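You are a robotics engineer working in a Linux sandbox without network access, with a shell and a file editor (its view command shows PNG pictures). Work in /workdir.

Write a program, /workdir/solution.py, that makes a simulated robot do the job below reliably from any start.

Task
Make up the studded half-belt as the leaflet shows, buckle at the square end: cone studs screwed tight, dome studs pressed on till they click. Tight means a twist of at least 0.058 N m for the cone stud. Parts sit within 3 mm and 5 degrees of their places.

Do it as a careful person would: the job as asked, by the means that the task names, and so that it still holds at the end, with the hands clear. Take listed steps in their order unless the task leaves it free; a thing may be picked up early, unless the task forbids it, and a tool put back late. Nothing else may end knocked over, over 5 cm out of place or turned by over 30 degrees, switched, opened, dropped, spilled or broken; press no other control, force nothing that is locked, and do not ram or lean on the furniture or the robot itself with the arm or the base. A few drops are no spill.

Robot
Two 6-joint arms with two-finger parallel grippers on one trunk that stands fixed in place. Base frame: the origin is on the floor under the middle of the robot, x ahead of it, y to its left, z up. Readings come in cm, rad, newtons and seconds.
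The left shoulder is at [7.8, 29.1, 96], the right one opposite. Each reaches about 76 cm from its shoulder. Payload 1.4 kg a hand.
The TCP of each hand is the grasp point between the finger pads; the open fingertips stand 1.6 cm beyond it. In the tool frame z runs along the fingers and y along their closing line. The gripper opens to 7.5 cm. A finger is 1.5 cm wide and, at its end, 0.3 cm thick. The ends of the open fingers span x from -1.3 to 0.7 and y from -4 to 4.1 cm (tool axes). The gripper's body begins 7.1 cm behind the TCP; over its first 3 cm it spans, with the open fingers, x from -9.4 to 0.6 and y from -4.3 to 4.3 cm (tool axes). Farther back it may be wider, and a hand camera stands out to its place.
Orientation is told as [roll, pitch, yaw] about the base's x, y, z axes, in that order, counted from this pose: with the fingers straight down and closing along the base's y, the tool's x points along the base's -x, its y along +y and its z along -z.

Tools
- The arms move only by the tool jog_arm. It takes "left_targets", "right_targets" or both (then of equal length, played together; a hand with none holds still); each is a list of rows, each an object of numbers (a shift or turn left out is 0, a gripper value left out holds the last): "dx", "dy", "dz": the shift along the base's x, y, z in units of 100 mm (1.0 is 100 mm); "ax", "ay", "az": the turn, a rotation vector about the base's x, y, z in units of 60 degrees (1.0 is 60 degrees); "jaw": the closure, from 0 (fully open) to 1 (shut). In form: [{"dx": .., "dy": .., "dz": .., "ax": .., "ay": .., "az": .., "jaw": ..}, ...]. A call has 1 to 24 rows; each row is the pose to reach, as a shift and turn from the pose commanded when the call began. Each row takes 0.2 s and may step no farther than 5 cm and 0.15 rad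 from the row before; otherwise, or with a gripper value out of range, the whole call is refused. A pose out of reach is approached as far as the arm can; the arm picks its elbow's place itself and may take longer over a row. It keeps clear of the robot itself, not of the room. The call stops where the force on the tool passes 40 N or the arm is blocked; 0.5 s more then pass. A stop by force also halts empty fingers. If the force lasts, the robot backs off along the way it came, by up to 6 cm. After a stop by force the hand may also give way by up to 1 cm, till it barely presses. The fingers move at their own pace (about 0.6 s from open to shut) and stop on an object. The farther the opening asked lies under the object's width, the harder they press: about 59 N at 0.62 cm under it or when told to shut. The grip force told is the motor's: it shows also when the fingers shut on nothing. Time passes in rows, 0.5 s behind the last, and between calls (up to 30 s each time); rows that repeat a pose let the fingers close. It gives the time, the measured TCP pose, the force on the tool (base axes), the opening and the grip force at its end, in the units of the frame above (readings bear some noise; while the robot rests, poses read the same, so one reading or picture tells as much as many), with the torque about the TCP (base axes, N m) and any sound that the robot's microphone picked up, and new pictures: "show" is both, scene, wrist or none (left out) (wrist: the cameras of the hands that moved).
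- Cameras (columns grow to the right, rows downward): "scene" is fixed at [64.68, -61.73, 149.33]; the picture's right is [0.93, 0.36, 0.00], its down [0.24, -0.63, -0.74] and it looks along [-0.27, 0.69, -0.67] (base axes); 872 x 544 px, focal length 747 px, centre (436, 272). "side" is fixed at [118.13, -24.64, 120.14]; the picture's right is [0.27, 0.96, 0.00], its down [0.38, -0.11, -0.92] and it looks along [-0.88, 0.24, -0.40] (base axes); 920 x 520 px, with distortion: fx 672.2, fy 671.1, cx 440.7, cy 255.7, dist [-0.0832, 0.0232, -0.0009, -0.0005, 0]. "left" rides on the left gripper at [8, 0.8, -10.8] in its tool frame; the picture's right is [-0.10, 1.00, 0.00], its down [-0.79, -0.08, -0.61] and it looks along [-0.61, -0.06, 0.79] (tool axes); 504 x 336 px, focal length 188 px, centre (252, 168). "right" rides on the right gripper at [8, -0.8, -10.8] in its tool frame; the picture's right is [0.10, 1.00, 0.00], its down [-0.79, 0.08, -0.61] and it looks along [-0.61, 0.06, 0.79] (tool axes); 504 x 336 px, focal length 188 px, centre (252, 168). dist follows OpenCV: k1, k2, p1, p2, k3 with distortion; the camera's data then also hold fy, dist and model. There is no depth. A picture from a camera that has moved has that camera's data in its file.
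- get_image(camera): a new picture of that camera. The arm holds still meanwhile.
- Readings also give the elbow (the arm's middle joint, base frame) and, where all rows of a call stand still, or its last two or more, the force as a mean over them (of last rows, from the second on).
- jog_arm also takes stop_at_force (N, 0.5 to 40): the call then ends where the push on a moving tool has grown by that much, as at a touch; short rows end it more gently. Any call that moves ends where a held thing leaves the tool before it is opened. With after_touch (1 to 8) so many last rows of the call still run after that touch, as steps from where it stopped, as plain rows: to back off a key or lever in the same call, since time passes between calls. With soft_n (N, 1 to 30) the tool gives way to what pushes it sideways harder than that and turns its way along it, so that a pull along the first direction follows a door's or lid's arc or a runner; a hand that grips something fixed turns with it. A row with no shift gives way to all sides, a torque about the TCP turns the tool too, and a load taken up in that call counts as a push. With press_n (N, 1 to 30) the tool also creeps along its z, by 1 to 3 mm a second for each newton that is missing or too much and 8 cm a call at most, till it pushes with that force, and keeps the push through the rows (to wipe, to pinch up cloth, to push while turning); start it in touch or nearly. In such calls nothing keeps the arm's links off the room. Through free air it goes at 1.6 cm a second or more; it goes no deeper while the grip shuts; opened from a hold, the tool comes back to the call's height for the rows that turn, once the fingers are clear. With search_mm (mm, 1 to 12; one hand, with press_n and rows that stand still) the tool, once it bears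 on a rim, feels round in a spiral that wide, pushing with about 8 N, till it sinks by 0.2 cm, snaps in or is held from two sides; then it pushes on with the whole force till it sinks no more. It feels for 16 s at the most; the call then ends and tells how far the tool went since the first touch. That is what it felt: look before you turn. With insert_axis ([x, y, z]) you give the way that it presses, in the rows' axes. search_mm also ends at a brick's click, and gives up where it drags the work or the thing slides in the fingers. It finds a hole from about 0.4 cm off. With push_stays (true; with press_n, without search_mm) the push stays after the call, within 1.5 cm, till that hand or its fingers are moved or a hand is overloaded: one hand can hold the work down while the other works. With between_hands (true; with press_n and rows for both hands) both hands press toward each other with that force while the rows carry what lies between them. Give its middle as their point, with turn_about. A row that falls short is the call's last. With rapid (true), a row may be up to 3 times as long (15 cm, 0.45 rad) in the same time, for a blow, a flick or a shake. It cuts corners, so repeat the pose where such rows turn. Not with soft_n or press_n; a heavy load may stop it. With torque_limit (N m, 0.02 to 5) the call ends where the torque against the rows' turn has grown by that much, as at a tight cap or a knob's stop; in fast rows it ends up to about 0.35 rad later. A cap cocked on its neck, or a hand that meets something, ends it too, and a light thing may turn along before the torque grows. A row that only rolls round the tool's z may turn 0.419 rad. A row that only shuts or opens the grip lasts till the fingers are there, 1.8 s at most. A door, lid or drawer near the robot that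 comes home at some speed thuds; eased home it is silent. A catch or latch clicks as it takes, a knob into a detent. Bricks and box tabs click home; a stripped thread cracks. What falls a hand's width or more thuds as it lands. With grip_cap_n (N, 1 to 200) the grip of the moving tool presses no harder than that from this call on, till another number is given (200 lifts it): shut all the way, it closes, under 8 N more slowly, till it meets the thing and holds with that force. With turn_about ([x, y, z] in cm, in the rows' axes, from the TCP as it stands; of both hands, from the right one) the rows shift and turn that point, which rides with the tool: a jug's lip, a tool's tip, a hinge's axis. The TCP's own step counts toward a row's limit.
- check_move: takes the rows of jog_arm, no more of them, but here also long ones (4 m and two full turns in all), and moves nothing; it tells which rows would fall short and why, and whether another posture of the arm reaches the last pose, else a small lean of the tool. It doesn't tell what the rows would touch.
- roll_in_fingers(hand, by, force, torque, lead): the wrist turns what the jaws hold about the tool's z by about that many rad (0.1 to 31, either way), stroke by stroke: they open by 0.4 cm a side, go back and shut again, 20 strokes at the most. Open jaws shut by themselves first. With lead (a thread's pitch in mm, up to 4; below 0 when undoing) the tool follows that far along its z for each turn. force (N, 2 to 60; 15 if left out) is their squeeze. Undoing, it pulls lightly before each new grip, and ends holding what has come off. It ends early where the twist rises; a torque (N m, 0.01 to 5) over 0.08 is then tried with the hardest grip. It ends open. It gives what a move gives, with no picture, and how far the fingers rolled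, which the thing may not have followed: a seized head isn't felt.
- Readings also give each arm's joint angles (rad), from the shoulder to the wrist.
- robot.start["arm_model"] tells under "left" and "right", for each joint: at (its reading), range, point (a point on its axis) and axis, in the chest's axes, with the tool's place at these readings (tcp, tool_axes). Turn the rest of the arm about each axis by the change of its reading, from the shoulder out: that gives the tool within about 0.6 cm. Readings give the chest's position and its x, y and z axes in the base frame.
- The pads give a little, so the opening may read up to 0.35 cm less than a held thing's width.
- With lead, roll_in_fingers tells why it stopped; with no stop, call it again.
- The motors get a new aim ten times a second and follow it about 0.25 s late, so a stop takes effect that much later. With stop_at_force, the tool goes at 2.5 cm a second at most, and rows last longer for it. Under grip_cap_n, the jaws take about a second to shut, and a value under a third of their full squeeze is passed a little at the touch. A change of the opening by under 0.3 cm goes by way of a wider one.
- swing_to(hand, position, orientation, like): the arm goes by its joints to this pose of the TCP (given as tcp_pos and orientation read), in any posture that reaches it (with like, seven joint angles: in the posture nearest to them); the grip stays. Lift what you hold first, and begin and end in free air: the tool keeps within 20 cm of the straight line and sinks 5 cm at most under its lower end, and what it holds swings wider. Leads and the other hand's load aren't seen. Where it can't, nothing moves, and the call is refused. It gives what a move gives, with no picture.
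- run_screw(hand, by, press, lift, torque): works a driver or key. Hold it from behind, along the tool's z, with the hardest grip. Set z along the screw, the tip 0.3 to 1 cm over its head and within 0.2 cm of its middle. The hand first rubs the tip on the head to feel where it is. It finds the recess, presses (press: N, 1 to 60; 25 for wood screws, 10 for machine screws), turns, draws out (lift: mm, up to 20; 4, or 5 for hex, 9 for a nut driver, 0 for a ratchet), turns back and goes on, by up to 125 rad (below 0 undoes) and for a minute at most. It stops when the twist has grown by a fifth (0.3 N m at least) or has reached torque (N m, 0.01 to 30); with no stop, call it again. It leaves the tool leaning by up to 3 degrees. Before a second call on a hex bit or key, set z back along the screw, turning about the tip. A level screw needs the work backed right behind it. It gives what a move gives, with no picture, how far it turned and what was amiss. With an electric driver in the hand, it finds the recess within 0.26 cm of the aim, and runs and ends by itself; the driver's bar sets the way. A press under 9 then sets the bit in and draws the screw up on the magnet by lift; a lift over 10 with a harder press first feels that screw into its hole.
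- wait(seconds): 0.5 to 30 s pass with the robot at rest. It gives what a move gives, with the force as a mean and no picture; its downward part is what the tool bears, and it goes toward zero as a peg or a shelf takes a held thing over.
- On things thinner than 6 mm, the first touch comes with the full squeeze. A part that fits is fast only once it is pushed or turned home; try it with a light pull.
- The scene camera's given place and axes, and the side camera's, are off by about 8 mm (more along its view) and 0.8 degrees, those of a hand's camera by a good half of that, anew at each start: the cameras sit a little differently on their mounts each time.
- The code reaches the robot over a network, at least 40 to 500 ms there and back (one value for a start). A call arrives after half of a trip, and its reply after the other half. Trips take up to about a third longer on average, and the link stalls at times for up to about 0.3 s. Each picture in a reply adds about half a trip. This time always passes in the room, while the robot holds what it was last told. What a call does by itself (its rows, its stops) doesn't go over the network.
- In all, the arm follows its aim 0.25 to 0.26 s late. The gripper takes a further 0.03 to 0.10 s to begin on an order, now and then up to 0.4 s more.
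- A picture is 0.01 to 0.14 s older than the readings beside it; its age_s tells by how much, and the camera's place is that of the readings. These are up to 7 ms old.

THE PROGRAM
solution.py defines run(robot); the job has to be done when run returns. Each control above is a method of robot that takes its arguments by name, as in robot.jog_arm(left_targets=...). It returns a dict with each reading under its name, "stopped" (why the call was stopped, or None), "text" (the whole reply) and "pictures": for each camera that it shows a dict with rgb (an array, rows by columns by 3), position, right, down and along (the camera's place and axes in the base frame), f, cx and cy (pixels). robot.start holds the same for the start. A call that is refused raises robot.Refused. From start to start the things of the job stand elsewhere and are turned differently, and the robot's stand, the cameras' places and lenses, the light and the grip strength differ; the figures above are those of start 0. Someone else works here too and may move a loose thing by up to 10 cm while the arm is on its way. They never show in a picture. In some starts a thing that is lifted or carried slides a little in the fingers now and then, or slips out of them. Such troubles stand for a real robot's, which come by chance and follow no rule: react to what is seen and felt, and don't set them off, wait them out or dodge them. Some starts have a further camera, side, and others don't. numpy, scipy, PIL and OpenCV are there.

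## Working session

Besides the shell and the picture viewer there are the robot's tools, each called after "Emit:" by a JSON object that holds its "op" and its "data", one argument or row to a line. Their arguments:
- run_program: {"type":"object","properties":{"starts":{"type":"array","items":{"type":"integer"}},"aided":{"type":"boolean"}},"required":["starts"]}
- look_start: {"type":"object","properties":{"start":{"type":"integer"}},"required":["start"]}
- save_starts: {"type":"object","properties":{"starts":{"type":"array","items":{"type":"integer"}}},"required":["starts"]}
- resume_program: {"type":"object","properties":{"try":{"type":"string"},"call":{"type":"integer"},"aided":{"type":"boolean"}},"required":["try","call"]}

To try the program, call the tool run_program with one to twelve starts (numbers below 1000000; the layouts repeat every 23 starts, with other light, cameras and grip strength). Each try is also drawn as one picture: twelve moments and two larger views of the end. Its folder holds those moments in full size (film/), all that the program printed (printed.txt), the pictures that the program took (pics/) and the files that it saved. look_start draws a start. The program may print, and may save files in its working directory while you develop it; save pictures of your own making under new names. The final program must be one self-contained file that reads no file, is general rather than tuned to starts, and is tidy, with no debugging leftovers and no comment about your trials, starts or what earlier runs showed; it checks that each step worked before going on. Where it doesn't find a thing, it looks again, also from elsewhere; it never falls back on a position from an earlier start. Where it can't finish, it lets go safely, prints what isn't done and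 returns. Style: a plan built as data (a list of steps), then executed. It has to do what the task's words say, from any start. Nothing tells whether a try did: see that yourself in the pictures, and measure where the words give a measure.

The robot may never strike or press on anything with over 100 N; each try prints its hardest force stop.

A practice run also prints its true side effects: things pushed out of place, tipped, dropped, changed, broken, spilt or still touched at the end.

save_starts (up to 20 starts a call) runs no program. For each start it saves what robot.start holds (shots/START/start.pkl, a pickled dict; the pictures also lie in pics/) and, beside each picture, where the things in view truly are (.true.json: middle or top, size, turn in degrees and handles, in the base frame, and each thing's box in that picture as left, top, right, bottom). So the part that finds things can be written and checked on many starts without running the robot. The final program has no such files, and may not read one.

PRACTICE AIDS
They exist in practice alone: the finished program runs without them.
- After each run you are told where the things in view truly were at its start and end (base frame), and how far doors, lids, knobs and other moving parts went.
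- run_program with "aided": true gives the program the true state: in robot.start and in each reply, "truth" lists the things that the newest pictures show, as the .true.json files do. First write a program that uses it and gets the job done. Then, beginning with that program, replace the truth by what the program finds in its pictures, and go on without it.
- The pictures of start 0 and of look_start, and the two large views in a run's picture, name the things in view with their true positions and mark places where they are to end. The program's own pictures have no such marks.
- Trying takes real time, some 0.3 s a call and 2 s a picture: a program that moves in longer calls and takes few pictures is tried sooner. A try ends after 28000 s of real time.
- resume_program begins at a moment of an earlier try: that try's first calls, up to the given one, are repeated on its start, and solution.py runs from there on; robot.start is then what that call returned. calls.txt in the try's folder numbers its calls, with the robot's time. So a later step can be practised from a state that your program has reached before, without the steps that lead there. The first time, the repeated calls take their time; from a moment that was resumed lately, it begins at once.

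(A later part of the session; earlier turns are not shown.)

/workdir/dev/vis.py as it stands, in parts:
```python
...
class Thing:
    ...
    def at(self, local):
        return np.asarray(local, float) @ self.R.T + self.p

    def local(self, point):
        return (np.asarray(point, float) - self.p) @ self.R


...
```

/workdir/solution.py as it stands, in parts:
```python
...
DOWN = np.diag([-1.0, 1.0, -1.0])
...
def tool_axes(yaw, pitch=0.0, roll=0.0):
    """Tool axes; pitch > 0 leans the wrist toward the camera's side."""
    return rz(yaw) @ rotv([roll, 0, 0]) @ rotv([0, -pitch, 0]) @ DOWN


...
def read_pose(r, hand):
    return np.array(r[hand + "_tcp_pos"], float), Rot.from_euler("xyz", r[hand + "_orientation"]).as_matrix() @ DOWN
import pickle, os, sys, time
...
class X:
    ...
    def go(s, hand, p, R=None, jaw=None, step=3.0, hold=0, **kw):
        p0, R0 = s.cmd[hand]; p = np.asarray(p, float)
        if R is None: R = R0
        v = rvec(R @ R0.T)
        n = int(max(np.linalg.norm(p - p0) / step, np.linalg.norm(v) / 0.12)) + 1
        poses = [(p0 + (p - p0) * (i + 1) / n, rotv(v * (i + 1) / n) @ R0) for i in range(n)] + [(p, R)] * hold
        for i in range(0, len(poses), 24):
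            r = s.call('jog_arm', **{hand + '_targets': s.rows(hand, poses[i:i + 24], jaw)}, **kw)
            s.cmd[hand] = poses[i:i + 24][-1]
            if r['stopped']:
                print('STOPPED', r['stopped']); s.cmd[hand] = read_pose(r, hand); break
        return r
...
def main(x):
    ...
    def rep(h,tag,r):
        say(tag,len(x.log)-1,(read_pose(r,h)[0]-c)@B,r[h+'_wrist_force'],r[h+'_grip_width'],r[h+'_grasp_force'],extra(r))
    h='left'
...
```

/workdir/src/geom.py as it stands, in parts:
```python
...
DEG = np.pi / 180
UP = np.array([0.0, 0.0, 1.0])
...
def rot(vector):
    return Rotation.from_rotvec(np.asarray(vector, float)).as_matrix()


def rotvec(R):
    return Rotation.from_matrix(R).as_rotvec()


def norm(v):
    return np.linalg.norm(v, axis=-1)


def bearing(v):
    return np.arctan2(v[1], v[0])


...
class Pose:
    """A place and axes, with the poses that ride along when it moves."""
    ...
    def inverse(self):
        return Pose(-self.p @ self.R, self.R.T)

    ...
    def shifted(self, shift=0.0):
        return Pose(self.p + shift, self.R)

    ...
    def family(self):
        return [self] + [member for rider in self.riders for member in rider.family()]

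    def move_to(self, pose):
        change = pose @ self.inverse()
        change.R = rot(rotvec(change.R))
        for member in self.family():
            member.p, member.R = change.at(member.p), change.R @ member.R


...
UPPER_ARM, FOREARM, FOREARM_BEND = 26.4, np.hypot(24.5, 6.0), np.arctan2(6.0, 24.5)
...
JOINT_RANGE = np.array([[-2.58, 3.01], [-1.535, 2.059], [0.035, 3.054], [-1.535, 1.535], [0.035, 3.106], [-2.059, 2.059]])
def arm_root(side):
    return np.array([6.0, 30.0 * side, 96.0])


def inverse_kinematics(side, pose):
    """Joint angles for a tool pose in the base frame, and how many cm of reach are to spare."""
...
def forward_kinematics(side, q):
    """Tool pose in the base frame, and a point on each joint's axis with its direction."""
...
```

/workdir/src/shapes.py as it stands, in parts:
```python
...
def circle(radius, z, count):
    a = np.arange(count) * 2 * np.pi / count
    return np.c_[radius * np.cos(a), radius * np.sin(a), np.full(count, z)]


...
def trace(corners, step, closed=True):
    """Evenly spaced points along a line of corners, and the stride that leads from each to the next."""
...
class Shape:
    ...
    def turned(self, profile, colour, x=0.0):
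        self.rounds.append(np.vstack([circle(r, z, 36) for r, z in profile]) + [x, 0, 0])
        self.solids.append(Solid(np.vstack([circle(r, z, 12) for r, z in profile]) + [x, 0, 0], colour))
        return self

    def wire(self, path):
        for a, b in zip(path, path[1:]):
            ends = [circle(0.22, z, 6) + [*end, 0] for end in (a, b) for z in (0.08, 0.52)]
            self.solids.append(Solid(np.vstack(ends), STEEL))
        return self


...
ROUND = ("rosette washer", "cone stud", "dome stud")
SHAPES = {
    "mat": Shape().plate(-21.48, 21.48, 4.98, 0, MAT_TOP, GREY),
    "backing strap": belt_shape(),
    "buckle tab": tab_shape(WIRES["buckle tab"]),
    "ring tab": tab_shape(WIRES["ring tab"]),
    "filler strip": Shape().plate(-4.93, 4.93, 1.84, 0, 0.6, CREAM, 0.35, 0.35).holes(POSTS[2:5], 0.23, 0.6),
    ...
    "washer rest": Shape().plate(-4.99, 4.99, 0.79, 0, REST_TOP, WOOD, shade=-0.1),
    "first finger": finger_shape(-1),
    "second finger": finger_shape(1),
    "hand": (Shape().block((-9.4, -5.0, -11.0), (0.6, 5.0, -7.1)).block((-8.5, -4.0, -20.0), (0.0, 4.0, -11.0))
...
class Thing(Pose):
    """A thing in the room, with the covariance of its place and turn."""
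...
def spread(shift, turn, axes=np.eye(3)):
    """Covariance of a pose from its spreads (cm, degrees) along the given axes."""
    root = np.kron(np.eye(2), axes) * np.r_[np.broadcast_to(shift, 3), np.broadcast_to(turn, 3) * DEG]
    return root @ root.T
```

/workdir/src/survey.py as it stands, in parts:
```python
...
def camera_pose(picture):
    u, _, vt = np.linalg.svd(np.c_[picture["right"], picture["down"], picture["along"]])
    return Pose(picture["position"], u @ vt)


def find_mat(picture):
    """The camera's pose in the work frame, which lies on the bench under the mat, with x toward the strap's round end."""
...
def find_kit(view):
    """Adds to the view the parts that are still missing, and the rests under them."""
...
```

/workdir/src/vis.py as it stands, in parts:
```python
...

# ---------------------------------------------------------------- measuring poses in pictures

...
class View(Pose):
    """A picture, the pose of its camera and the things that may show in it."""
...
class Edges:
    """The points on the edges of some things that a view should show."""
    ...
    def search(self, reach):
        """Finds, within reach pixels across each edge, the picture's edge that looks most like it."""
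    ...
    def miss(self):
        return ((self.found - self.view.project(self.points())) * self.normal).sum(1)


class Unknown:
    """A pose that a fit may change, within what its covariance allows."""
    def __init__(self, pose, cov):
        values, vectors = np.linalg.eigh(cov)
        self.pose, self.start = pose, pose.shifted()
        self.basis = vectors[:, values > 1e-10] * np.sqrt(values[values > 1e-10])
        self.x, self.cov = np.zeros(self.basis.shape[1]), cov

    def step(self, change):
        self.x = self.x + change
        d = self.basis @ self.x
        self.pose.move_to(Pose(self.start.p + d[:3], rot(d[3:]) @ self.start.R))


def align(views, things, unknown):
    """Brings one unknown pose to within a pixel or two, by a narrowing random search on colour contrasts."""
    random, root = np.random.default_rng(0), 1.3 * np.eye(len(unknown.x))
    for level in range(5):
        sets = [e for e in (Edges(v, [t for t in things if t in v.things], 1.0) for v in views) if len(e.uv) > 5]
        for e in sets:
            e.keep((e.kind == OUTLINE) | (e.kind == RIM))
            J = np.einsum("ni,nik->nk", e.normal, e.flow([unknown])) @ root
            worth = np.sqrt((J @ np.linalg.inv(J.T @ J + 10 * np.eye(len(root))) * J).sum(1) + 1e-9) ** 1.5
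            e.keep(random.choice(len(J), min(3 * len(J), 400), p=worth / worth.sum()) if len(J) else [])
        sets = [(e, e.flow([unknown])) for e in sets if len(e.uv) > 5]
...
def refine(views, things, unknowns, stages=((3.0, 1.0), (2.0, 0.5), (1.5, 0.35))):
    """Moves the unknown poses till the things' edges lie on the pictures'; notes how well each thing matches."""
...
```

```bash
cd /workdir/src; python - <<'EOF'
s=open('vis.py').read()
s=s.replace("self.pose, self.start = pose, pose.shifted()","self.pose = pose")
s=s.replace('''        d = self.basis @ self.x
        self.pose.move_to(Pose(self.start.p + d[:3], rot(d[3:]) @ self.start.R))''','''        shift, turn = (self.basis @ change).reshape(2, 3)
        self.pose.move_to(Pose(self.pose.p + shift, rot(turn) @ self.pose.R))''')
s=s.replace('''    random, root = np''','''    if not things:
        return
    random, root = np''')
open('vis.py','w').write(s)
s=open('shapes.py').read()
s=s.replace('''    def wire(self, path):''','''    def skin(self):
        """Points all over the shape, for keeping clear of it."""
        rims = [points[::2] - drop * UP for points, _, thick in self.plates for drop in (0, thick)]
        return np.vstack([solid.corners for solid in self.solids] + rims)

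    def wire(self, path):''')
open('shapes.py','w').write(s)
EOF
cat > arm.py <<'EOF'
from survey import *

# ---------------------------------------------------------------- an arm

FULL_OPENING, FINGERTIP = 7.5, 1.65
LINK_MASSES = np.array([1.5, 1.0, 0.47, 0.4, 0.6])
# Spreads of what is learned about an arm: joint offsets, sag per N m, play, the root's pose and a local remainder
ERROR_SPREADS = np.repeat([0.04, 0.04, 0.003, 0.02, 0.002, 0.003, 2.5, 0.03, 0.1, 0.005], 3)


def hand_things(pose, opening, mount):
    fingers = [Thing(kind, pose @ Pose([0, side * opening / 2, 0])) for kind, side in (("first finger", -1), ("second finger", 1))]
    return [Thing("hand", pose), Thing("camera", pose @ mount)] + fingers


class Arm:
    """One arm. Its poses are true poses in the work frame; its readings' errors are learned from pictures."""

    def __init__(self, robot, name):
        self.robot, self.name, self.side = robot, name, 1 if name == "left" else -1
        self.base, self.held, self.play, self.last_seen = Pose(), None, np.zeros(6), np.zeros(6)
        self.errors, self.errors_cov = np.zeros(30), np.diag(ERROR_SPREADS ** 2)
        self.mount = self.read_pose(robot.start).inverse() @ camera_pose(robot.start["pictures"][name])
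        self.tool, self.camera, *self.fingers = hand_things(Pose(), FULL_OPENING, self.mount)
        self.tool.riders = [self.camera] + self.fingers
        self.take(robot.start)
        self.command = self.joints

    def read_pose(self, reply):
        return Pose(reply[self.name + "_tcp_pos"], Rotation.from_euler("xyz", reply[self.name + "_orientation"]).as_matrix() @ DOWN)

    def take(self, reply):
        self.reply, self.opening = reply, reply[self.name + "_grip_width"]
        self.joints = inverse_kinematics(self.side, self.read_pose(reply))[0]
        self.tool.move_to(self.model(self.joints)[0])
        for finger, side in zip(self.fingers, (-1, 1)):
            finger.move_to(self.tool @ Pose([0, side * self.opening / 2, 0]))

    def error_terms(self, q):
        """How each joint's error depends on the learned values, the true base, and the local remainder's weight."""
        pose, points, axes = forward_kinematics(self.side, q)
        centres = np.vstack([(points[1:4] + points[2:5]) / 2, points[5] + np.outer([3.5, 8.0], pose.R[:, 2])])
        moments = np.cross(centres - points[:, None], -0.0981 * UP) * LINK_MASSES[:, None]
        load = np.triu(np.einsum("jlk,jk->jl", moments, axes), -1).sum(1)
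        base = self.base.turned(self.errors[21:24], self.base.at(arm_root(self.side))).shifted(self.errors[18:21])
        return np.hstack([np.eye(6), np.diag(load), np.diag(self.play)]), base, np.exp(-norm(q - self.last_seen))

    def model(self, q):
        """The true tool pose at some joint readings, and its derivative by the learned values."""
        terms, base, nearness = self.error_terms(q)
        pose, points, axes = forward_kinematics(self.side, q + terms @ self.errors[:18])
        pose, points, axes = base @ pose, base.at(points), axes @ base.R.T
        by_joints = np.hstack([np.cross(axes, pose.p - points), axes]).T
        by_base = np.eye(6)
        by_base[:3, 3:] = np.cross(np.eye(3), pose.p - points[0]).T
        pose = pose.turned(nearness * self.errors[27:], pose.p).shifted(nearness * self.errors[24:27])
        return pose, np.hstack([by_joints @ terms, by_base, nearness * np.eye(6)])

    def solve(self, pose):
        """The joint readings that bring the tool to a true pose, and how many cm inside its reach that is."""
        q = inverse_kinematics(self.side, self.base.inverse() @ pose)[0]
        for _ in range(2):
            terms, base, nearness = self.error_terms(q)
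            aim = pose.turned(-nearness * self.errors[27:], pose.p).shifted(-nearness * self.errors[24:27])
            q, slack = inverse_kinematics(self.side, base.inverse() @ aim)
            q = q - terms @ self.errors[:18]
        room = np.minimum(q - JOINT_RANGE[:, 0], JOINT_RANGE[:, 1] - q).min()
        return q, min(slack, 6.4 * max(q[2] - FOREARM_BEND, 0) ** 2, 10 * room)

    def doubt(self):
        """Moves the local remainder to the present posture; gives the covariance of the tool's pose there."""
        fade = np.r_[np.ones(24), np.full(6, self.error_terms(self.joints)[2])]
        self.errors, self.last_seen = self.errors * fade, self.joints
        self.errors_cov = self.errors_cov * np.outer(fade, fade) + np.diag((1 - fade ** 2) * ERROR_SPREADS ** 2)
        J = self.model(self.joints)[1]
        return J @ self.errors_cov @ J.T + spread(0.12, 0.4)

    def learn(self, cov):
        """Takes in that the tool has been seen at its present pose, with this covariance."""
        before = self.errors
        for _ in range(3):
            pose, J = self.model(self.joints)
            off = np.r_[self.tool.p - pose.p, rotvec(self.tool.R @ pose.R.T)] + J @ (self.errors - before)
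            gain = self.errors_cov @ J.T @ np.linalg.inv(J @ self.errors_cov @ J.T + 3 * cov + spread(0.04, 0.12))
            self.errors = before + gain @ off
        self.errors_cov = self.errors_cov - gain @ J @ self.errors_cov

    def jog(self, path, opening=None, **options):
        """Commands the joints along a path; tells why the robot stopped, if it did."""
        steps = [self.command]
        for q in path:
            a, b = (forward_kinematics(self.side, end)[0] for end in (steps[-1], q))
            count = int(max(norm(b.p - a.p) / 3.5, norm(rotvec(b.R @ a.R.T)) / 0.11, np.abs(q - steps[-1]).max() / 0.14)) + 1
            steps += list(np.linspace(steps[-1], q, count + 1)[1:])
        show = options.pop("show", "none")
        for first in range(0, len(steps) - 1, 24):
            part = np.array(steps[first:first + 25])
            start, *poses = (forward_kinematics(self.side, q)[0] for q in part)
            rows = [dict(zip(("dx", "dy", "dz", "ax", "ay", "az"),
                             np.r_[(pose.p - start.p) / 10, rotvec(pose.R @ start.R.T) / (60 * DEG)].tolist())) for pose in poses]
            if opening is not None:
                rows[0]["jaw"] = float(np.clip(1 - opening / FULL_OPENING, 0, 1))
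            reply = self.robot.jog_arm(**{self.name + "_targets": rows}, **options,
                                       show=show if first + 25 >= len(steps) else "none")
            if reply["stopped"]:
                part = np.array([part[0], inverse_kinematics(self.side, self.read_pose(reply))[0]])
            for change in np.diff(part, axis=0):
                self.play = np.clip(self.play + change / 0.006, -1, 1)
            self.command = part[-1]
            self.take(reply)
            if reply["stopped"]:
                return reply["stopped"]
        return None

    def along(self, poses, opening=None, **options):
        """Moves through poses that are meant relative to where the tool now is."""
        lag = self.command - self.solve(self.tool)[0]
        return self.jog([self.solve(pose)[0] + lag for pose in poses], opening, **options)

    def slide(self, shift, step=1.0, opening=None, **options):
        count = int(norm(shift) / step) + 1
        return self.along([self.tool.shifted(shift * (i + 1) / count) for i in range(count)], opening, **options)

    def set_jaws(self, opening, force=200, **options):
        return self.jog([self.command], opening, grip_cap_n=force, **options)

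    def run_in(self, goal, lag=0.0):
        """The last stretch to a pose: from above, each joint from the same side every time, so that its play repeats."""
        q = self.solve(goal)[0]
        back = self.solve(goal.shifted(0.6 * UP))[0] - q
        back = np.where(np.abs(back) < 0.002, -1, np.sign(back)) * np.maximum(np.abs(back), [0.012] + [0.02] * 5)
        return [q + lag + share * back for share in (1, 1, 0.5, 0.15, 0, 0)]

    def correct(self, goal, **options):
        return self.jog(self.run_in(goal, self.command - self.solve(self.tool)[0]), **options)

    def travel(self, goal, opening=None, clear=4.8, **options):
        """Goes to a pose, keeping the hand and its load so high above the bench on the way."""
        outline = self.tool.local(np.vstack([thing.corners for thing in self.tool.family()]))
        ends = [self.solve(pose)[0] for pose in (self.tool, goal)]
        poses = [self.model(q)[0] for q in np.linspace(*ends, int(np.abs(ends[1] - ends[0]).max() / 0.12) + 2)]
        path = [self.solve(pose.shifted(max(0, clear - pose.at(outline)[:, 2].min()) * UP))[0] for pose in poses]
        self.command = (self.command + self.joints) / 2
        return self.jog(path[:1] + path + path[-1:] + self.run_in(goal), opening, **options)

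    def park(self, **options):
        """Draws the arm back to its own side, out of the other's way and the scene camera's."""
        start = forward_kinematics(self.side, self.command)[0]
        home = Pose([26, 40 * self.side, 99], tool_axes(0.45 * self.side))
        if norm(start.p - home.p) > 3:
            lifted = start.shifted(np.clip(home.p[2] - 12 - start.p[2], 0, 6) * UP)
            self.jog([inverse_kinematics(self.side, pose)[0] for pose in (lifted, home)], **options)

    def heading(self, point):
        return bearing(point - self.base.at(arm_root(self.side)))
EOF
cat > cell.py <<'EOF'
from arm import *

# ---------------------------------------------------------------- the bench and what is on it


class Trouble(Exception):
    """A step did not work."""


def flat(shift, turn, thing):
    """The covariance of a thing that can only slide and turn on what it stands on."""
    return spread((shift, shift, 0), (0, 0, 0 if thing.kind in ROUND else turn))


class Bench:
    """Keeps track of the arms and of all things by the cameras."""

    def __init__(self, robot):
        self.robot, self.arms = robot, [Arm(robot, "left"), Arm(robot, "right")]
        self.mat, self.strap = Thing("mat"), Thing("backing strap")
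        self.things, self.scene = [self.mat, self.strap], None
        self.strap.cov = flat(0.3, 1, self.strap)

    def in_sight(self):
        return self.things + [thing for arm in self.arms for thing in [arm.tool] + arm.fingers]

    def standing(self):
        return [thing for thing in self.things if all(thing is not arm.held for arm in self.arms)]

    def picture(self, camera):
        return self.robot.get_image(camera=camera)["pictures"][camera]

    def survey(self):
        for arm in self.arms:
            arm.park()
        picture = self.picture("scene")
        self.scene = find_mat(picture)
        if self.scene is None:
            raise Trouble("the mat is not to be seen")
        base = self.scene @ camera_pose(picture).inverse()
        for arm in self.arms:
            arm.base = Pose(base.inverse().p, rot(-base.yaw * UP)).inverse()
            arm.take(arm.reply)
        view = View(picture, self.scene, self.things)
        find_kit(view)
        self.things = view.things
        for thing in self.things[2:]:
            thing.cov = flat(0.15, 1, thing)

    def calibrate(self, arm):
        """Learns where the arm's camera sits and how far off its readings are, from a few looks at the mat."""
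        shots = []
        for height, swing, pitch, roll, opening in ((20, 0, 5, 0, 7.5), (15, 35, -5, 10, 4.5), (15, -35, 10, -10, 2.5)):
            heading = arm.heading(self.mat.p)
            spot = self.mat.p - rot(heading * UP) @ [10, 0, -height]
            arm.travel(Pose(spot, tool_axes(heading + swing * DEG, pitch * DEG, roll * DEG)), opening, 13, show="wrist")
            shots.append((arm.reply, arm.play))
        hands = [hand_things(Pose(), reply[arm.name + "_grip_width"], arm.mount) for reply, _ in shots]
        views = [View(reply["pictures"][arm.name], arm.mount, hand[2:]) for (reply, _), hand in zip(shots, hands)]
        fingers, arm.mount.riders = [finger for view in views for finger in view.things], views
        mount = Unknown(arm.mount, spread((0.3, 0.3, 0.5), 0.45, arm.mount.R))
        align(views, fingers, mount)
        refine(views, fingers, [mount])
        arm.mount.riders = []
        arm.camera.move_to(arm.tool @ arm.mount)
        for reply, arm.play in shots:
            arm.take(reply)
            self.look(arm)

    def look(self, arm):
        """Measures the hand, its load and the things around in a picture of the hand's camera."""
        picture = arm.reply.get("pictures", {}).get(arm.name) or self.picture(arm.name)
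        view, standing = View(picture, arm.camera, self.in_sight()), self.standing()
        view.hidden[int(view.centre[1] + 0.27 * view.f):] = 1
        arm.camera.riders = [view]
        hand = Unknown(arm.tool, 2 * arm.doubt())
        loose = [Unknown(thing, thing.cov) for thing in standing if thing.cov.any()]
        unsure = [u for u in loose if np.trace(u.cov[:3, :3]) > 0.25 ** 2]
        sure = [thing for thing in standing if all(thing not in u.pose.family() for u in unsure)]
        if arm.held:
            grip = Unknown(arm.held, spread((0.25, 0.05, 0.25), (1.5, 2, 1.5), arm.tool.R))
            align([view], [arm.held], grip)
            refine([view], [arm.held], [grip])
        align([view], sure, hand)
        if unsure:
            refine([view], sure, [hand])
        for unknown in unsure:
            align([view], unknown.pose.family(), unknown)
        edges = refine([view], standing, [hand] + loose)[0]
        arm.camera.riders = []
        for unknown in loose:
            if (unknown.pose.match or 0) > 0.4:
                unknown.pose.cov = unknown.cov + flat(0.02, 0.1, unknown.pose)
            else:
                unknown.step(-unknown.x)
        arm.learn(hand.cov)
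        return view
EOF
cat > harness.py <<'EOF'

# ================= dev harness
import pickle, os, sys, time, traceback
np.set_printoptions(precision=2, suppress=True, linewidth=220)
_out = None
def say(*a):
    global _out
    if _out is None: _out = open('out.txt', 'w')
    print(*[round(float(x), 2) if isinstance(x, (float, np.floating)) else x for x in a], file=_out, flush=True)
def extra(r):
    return ' | '.join(l for l in r['text'].split('\n') if not l.startswith(('left_', 'right_', 'chest', 't:', 'left joints', 'right joints', 'pictures')))
class Spy:
    def __init__(s, robot, n=0):
        s._r, s.start, s.Refused, s.n, s.log, s.truth = robot, robot.start, robot.Refused, n, [], robot.start.get('truth')
    def __getattr__(s, name):
        def f(**kw):
            s.n += 1
            r = getattr(s._r, name)(**kw)
            if r.get('truth') and r.get('pictures'): s.truth = r['truth']
            s.log.append((s.n, name, kw, {k: v for k, v in r.items() if k != 'pictures'}))
            e = extra(r)
            if e and name != 'get_image': say('   #%d' % s.n, e[:150])
            return r
        return f
def draw(view, sc=2):
    im = cv2.resize(np.ascontiguousarray(view.rgb[..., ::-1].astype(np.uint8)), None, fx=sc, fy=sc, interpolation=cv2.INTER_CUBIC)
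    e = Edges(view, view.things).search(1.5)
    for uv, w, m in zip(e.uv, e.weight, e.miss()):
        cv2.circle(im, tuple(int(round(k)) for k in (uv + .5) * sc - .5), 0, (255, 0, 0) if w < 0.3 else (0, 255, 0) if abs(m) < 0.5 else (0, 0, 255), -1)
    return im[:460] if view.size[0] < 600 else im
OFF = {'buckle tab': -1.8, 'ring tab': -1.25, 'backing strap': -0.5}
def true_frame(spy):
    if not hasattr(Spy, 'W'):
        L = pickle.load(open('/workdir/tmp/layouts.pkl', 'rb'))
        f = [t for t in spy.truth if t['name'] == 'filler strip'][0]['centre']
        i = min(L, key=lambda i: min(norm(p[:2] - f[:2]) for k, p, R in L[i]['things'] if k == 'filler strip'))
        k, p, R = L[i]['things'][0]
        Spy.W = Pose(p, rot(round(bearing(R[:, 0]) / (45 * DEG)) * 45 * DEG * UP)).inverse()
    return Spy.W
def truth(b, t):
    if not b.robot.truth: return ''
    W = true_frame(b.robot); own = Thing(t.kind).corners
    c = t.at([OFF.get(t.kind, 0), 0, (own[:, 2].max() + own[:, 2].min()) / 2])
    m = [x for x in b.robot.truth if x['name'] == t.kind]
    if not m: return ''
    x = min(m, key=lambda x: norm(W.at(x['centre']) - c))
    return f"[true-est {W.at(x['centre']) - c} foot {x['foot_top_z'][0] - 74:.1f} tilt {x.get('tilt')} yaw {x.get('yaw')}]"
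_look = Bench.look
def look(b, arm, *a, **k):
    before = arm.tool.shifted(); g0 = arm.held and arm.tool.inverse() @ arm.held; t = time.time()
    view = _look(b, arm, *a, **k)
    s = ''
    if arm.held:
        g = arm.tool.inverse() @ arm.held
        s = f'held {g.p - g0.p} {rotvec(g.R @ g0.R.T) / DEG} m={arm.held.match or 0:.2f} {truth(b, arm.held)}'
    low = [f'{t.kind}:{t.match:.1f}' for t in b.things if t.match is not None and t.match < 0.4]
    say(f'  look#{b.robot.n}', arm.name[0], arm.tool.p - before.p, round(norm(rotvec(arm.tool.R @ before.R.T)) / DEG, 1), s, *low)
    os.makedirs('v', exist_ok=True); cv2.imwrite(f'v/{b.robot.n:03d}{arm.name[0]}.jpg', draw(view), [1, 95, cv2.IMWRITE_JPEG_SAMPLING_FACTOR, cv2.IMWRITE_JPEG_SAMPLING_FACTOR_444])
    return view
Bench.look = look
class _P(pickle.Pickler):
    def persistent_id(s, o):
        if isinstance(o, Spy): return ('robot',)
        if isinstance(o, Shape): return ('shape', [k for k, v in SHAPES.items() if v is o][0])
        if isinstance(o, type) and globals().get(o.__name__) is o and o.__module__ == Pose.__module__: return ('class', o.__name__)
def checkpoint(b, tag=''):
    os.makedirs('ck', exist_ok=True)
    with open(f'ck/{b.robot.n}.pkl', 'wb') as f: _P(f).dump((b, getattr(Spy, 'W', None)))
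    say('checkpoint', b.robot.n, tag)
def restore(path, spy):
    class U(pickle.Unpickler):
        def persistent_load(s, k): return spy if k[0] == 'robot' else SHAPES[k[1]] if k[0] == 'shape' else globals()[k[1]]
    b, W = U(open(path, 'rb')).load()
    if W is not None: Spy.W = W
    return b
EOF
cat > build.py <<'EOF'
import sys,re
mods=['geom','shapes','vis','survey','arm','cell','skills','job']
import os
mods=[m for m in mods if os.path.exists(f'/workdir/src/{m}.py')]
src=[re.sub(r'^from (%s) import \*\n\n?'%'|'.join(mods),'',open(f'/workdir/src/{m}.py').read(),flags=re.M) for m in mods]
s='\n\n'.join(src)
if len(sys.argv)>1:
    s+=open('/workdir/src/harness.py').read()+'\n'+'\n'.join(sys.argv[2:])+'\n'+open('/workdir/src/'+sys.argv[1]).read()
open('/workdir/solution.py','w').write(s); compile(s,'solution.py','exec'); print(len(s.split('\n')),'lines')
EOF
cat > x1.py <<'EOF'
def run(robot):
    b = Bench(Spy(robot)); true_frame(b.robot); t = time.time()
    b.survey(); say([x.kind for x in b.things], time.time() - t)
    for arm in b.arms[::-1]:
        m = arm.mount.shifted()
        b.calibrate(arm); say(arm.mount.p - m.p, arm.mount.p, rotvec(arm.mount.R @ m.R.T) / DEG, arm.errors, time.time() - t)
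        if arm.side < 0: arm.park()
    checkpoint(b)
EOF
python build.py x1.py; python - <<'EOF'
import pickle
L=pickle.load(open('/workdir/tmp/layouts.pkl','rb'))
for j in (0,1): L[5]['things'][j][1][:2]=[51.5,-3.5]
for j in (0,1): L[0]['things'][j][1][:2]=[49.46,9.25]
pickle.dump(L,open('/workdir/tmp/layouts.pkl','wb'))
print(pickle.load(open('/workdir/tmp/mount0.pkl','rb')))
EOF
```

```text
994 lines
{'left': (array([  7.81292508,   0.67167895, -10.6891739 ]), array([[-1.08503659e-01, -7.84467339e-01, -6.10604578e-01],
       [ 9.94096032e-01, -8.57402572e-02, -6.64957763e-02],
       [-1.89628890e-04, -6.14214623e-01,  7.89139000e-01]])), 'right': (array([  7.88324573,  -1.21663359, -11.02431002]), array([[ 0.09831274, -0.7873653 , -0.60859715],
       [ 0.99515064,  0.07585974,  0.06261394],
       [-0.00313202, -0.61180159,  0.79100506]]))}
```

Emit:
{"op": "run_program", "data": {
  "starts": [0],
  "aided": true
}}

```text
start 0: the program ran to its end; ended at 52 s after 14 calls; force stops 0; side effects: none; picture: runs/007_start0/film.png
truly, at the start (base frame, cm): buckle tab middle [27.2, 14.7, 75.5], turned -55.0 degrees; ring tab middle [54.1, -11.8, 75.5], turned 133.0 degrees; filler strip middle [65.1, 10.1, 75.5], turned -54.0 degrees; face strap middle [48.0, 25.5, 75.4], turned -46.0 degrees; rosette washer middle [41.2, 5.9, 75.3], turned -41.0 degrees; rosette washer middle [45.5, 2.2, 75.3], turned -41.0 degrees; cone stud middle [34.4, 2.9, 75.0], turned 23.0 degrees; cone stud middle [30.2, 2.1, 75.0], turned -144.0 degrees; cone stud middle [47.4, -5.5, 75.0], turned -79.0 degrees; cone stud middle [39.3, -6.1, 75.0], turned 105.0 degrees; dome stud middle [34.6, 8.2, 74.6], turned 74.0 degrees; dome stud middle [36.3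, -2.3, 74.6], turned 8.0 degrees; dome stud middle [40.7, -1.0, 74.6], turned -172.0 degrees; strap rest middle [27.3, 14.5, 74.6], turned -55.0 degrees; washer rest middle [43.3, 4.1, 74.6], turned -41.0 degrees; backing strap middle [49.1, 9.6, 75.6], turned -45.0 degrees
truly, at the end (base frame, cm): buckle tab middle [27.2, 14.7, 75.5], turned -55.0 degrees; ring tab middle [54.1, -11.8, 75.5], turned 133.0 degrees; filler strip middle [65.1, 10.1, 75.5], turned -54.0 degrees; face strap middle [48.0, 25.5, 75.4], turned -46.0 degrees; rosette washer middle [41.2, 5.9, 75.3], turned -41.0 degrees; rosette washer middle [45.5, 2.2, 75.3], turned -41.0 degrees; cone stud middle [34.4, 2.9, 75.0], turned 23.0 degrees; cone stud middle [30.2, 2.1, 75.0], turned -144.0 degrees; cone stud middle [47.4, -5.5, 75.0], turned -79.0 degrees; cone stud middle [39.3, -6.1, 75.0], turned 105.0 degrees; dome stud middle [34.6, 8.2, 74.6], turned 74.0 degrees; dome stud middle [36.3, -2.3, 74.6], turned 8.0 degrees; dome stud middle [40.7, -1.0, 74.6], turned -172.0 degrees; washer rest middle [43.3, 4.1, 74.6], turned -41.0 degrees; backing strap middle [49.1, 9.6, 75.6], turned -45.0 degrees; strap rest middle [27.3, 14.5, 74.6], turned -55.0 degrees
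truly, parts that move: brown box lid flap turns from 90 (shut) to 0 (open) degrees: 0 at the start, 0 to 0 on the way, 0 at the end; brown box left lid wing turns from 90 (shut) to 0 (open) degrees: 0 at the start, 0 to 0 on the way, 0 at the end; brown box lid turns from 90 (shut) to 0 (open) degrees: 0 at the start, 0 to 0 on the way, 0 at the end
```

```bash
cd /workdir && ls && cat runs/007_start0/out.txt && cat runs/007_start0/calls.txt && ls runs/007_start0 runs/007_start0/v runs/007_start0/ck && wc -l src/*.py
```

```text
dev
pics
runs
shots
solution.py
src
start0
tmp
['mat', 'backing strap', 'buckle tab', 'tab rest', 'ring tab', 'tab rest', 'filler strip', 'filler rest', 'face strap', 'face rest', 'rosette washer', 'rosette washer', 'washer rest', 'dome stud', 'dome stud', 'dome stud', 'cone stud', 'cone stud', 'cone stud', 'cone stud'] 6.54
   #4 right hand out of reach, approached as far as the arm can: row 21 (row 21: joint 4 at its end (1 is at the shoulder); short by 2.3 cm and 0.052 rad)
  look#8 r [-1.4  -0.78 -1.96] 6.3 
  look#8 r [-0.08 -0.37 -0.29] 0.3 
  look#8 r [-0.02 -0.11 -0.06] 0.5 
[-0.15 -0.42 -0.17] [  7.81  -1.18 -10.97] [-0.16  0.29  0.23] [ 0.01  0.   -0.03 -0.07 -0.02 -0.01  0.    0.   -0.    0.   -0.01 -0.    0.   -0.   -0.    0.   -0.   -0.   -1.06 -3.38 -2.61  0.   -0.01  0.   -0.02 -0.03 -0.   -0.   -0.    0.  ] 25.76
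  look#14 l [-0.36 -1.39 -1.94] 2.7 
  look#14 l [ 0.06 -0.04 -0.04] 0.5 
  look#14 l [-0.06 -0.04 -0.02] 0.4 
[-0.14 -0.16  0.21] [  7.77   0.63 -10.66] [0.04 0.03 0.43] [-0.   -0.01 -0.   -0.03  0.01 -0.02  0.   -0.    0.    0.01  0.01  0.   -0.   -0.   -0.    0.    0.   -0.   -1.02 -1.86 -2.41  0.   -0.    0.   -0.02 -0.02 -0.01  0.   -0.   -0.  ] 45.94
checkpoint 14 
1 2.3 s jog_arm
2 4.1 s jog_arm
3 4.3 s get_image
4 12.4 s jog_arm
5 15.1 s jog_arm
6 20.5 s jog_arm
7 26.1 s jog_arm
8 27.5 s jog_arm
9 32.8 s jog_arm
10 38.3 s jog_arm
11 39.2 s jog_arm
12 44.2 s jog_arm
13 49.8 s jog_arm
14 51.8 s jog_arm
runs/007_start0:
calls.txt
ck
film
film.png
out.txt
pics
printed.txt
solution.py
v

runs/007_start0/ck:
14.pkl

runs/007_start0/v:
008r.jpg
014l.jpg
  155 src/arm.py
    9 src/build.py
   97 src/cell.py
   26 src/dbg.py
  116 src/geom.py
   75 src/harness.py
   20 src/mont.py
  174 src/shapes.py
  133 src/survey.py
   18 src/t1.py
   24 src/t2.py
   14 src/t3.py
  233 src/vis.py
    8 src/x1.py
 1102 total
```

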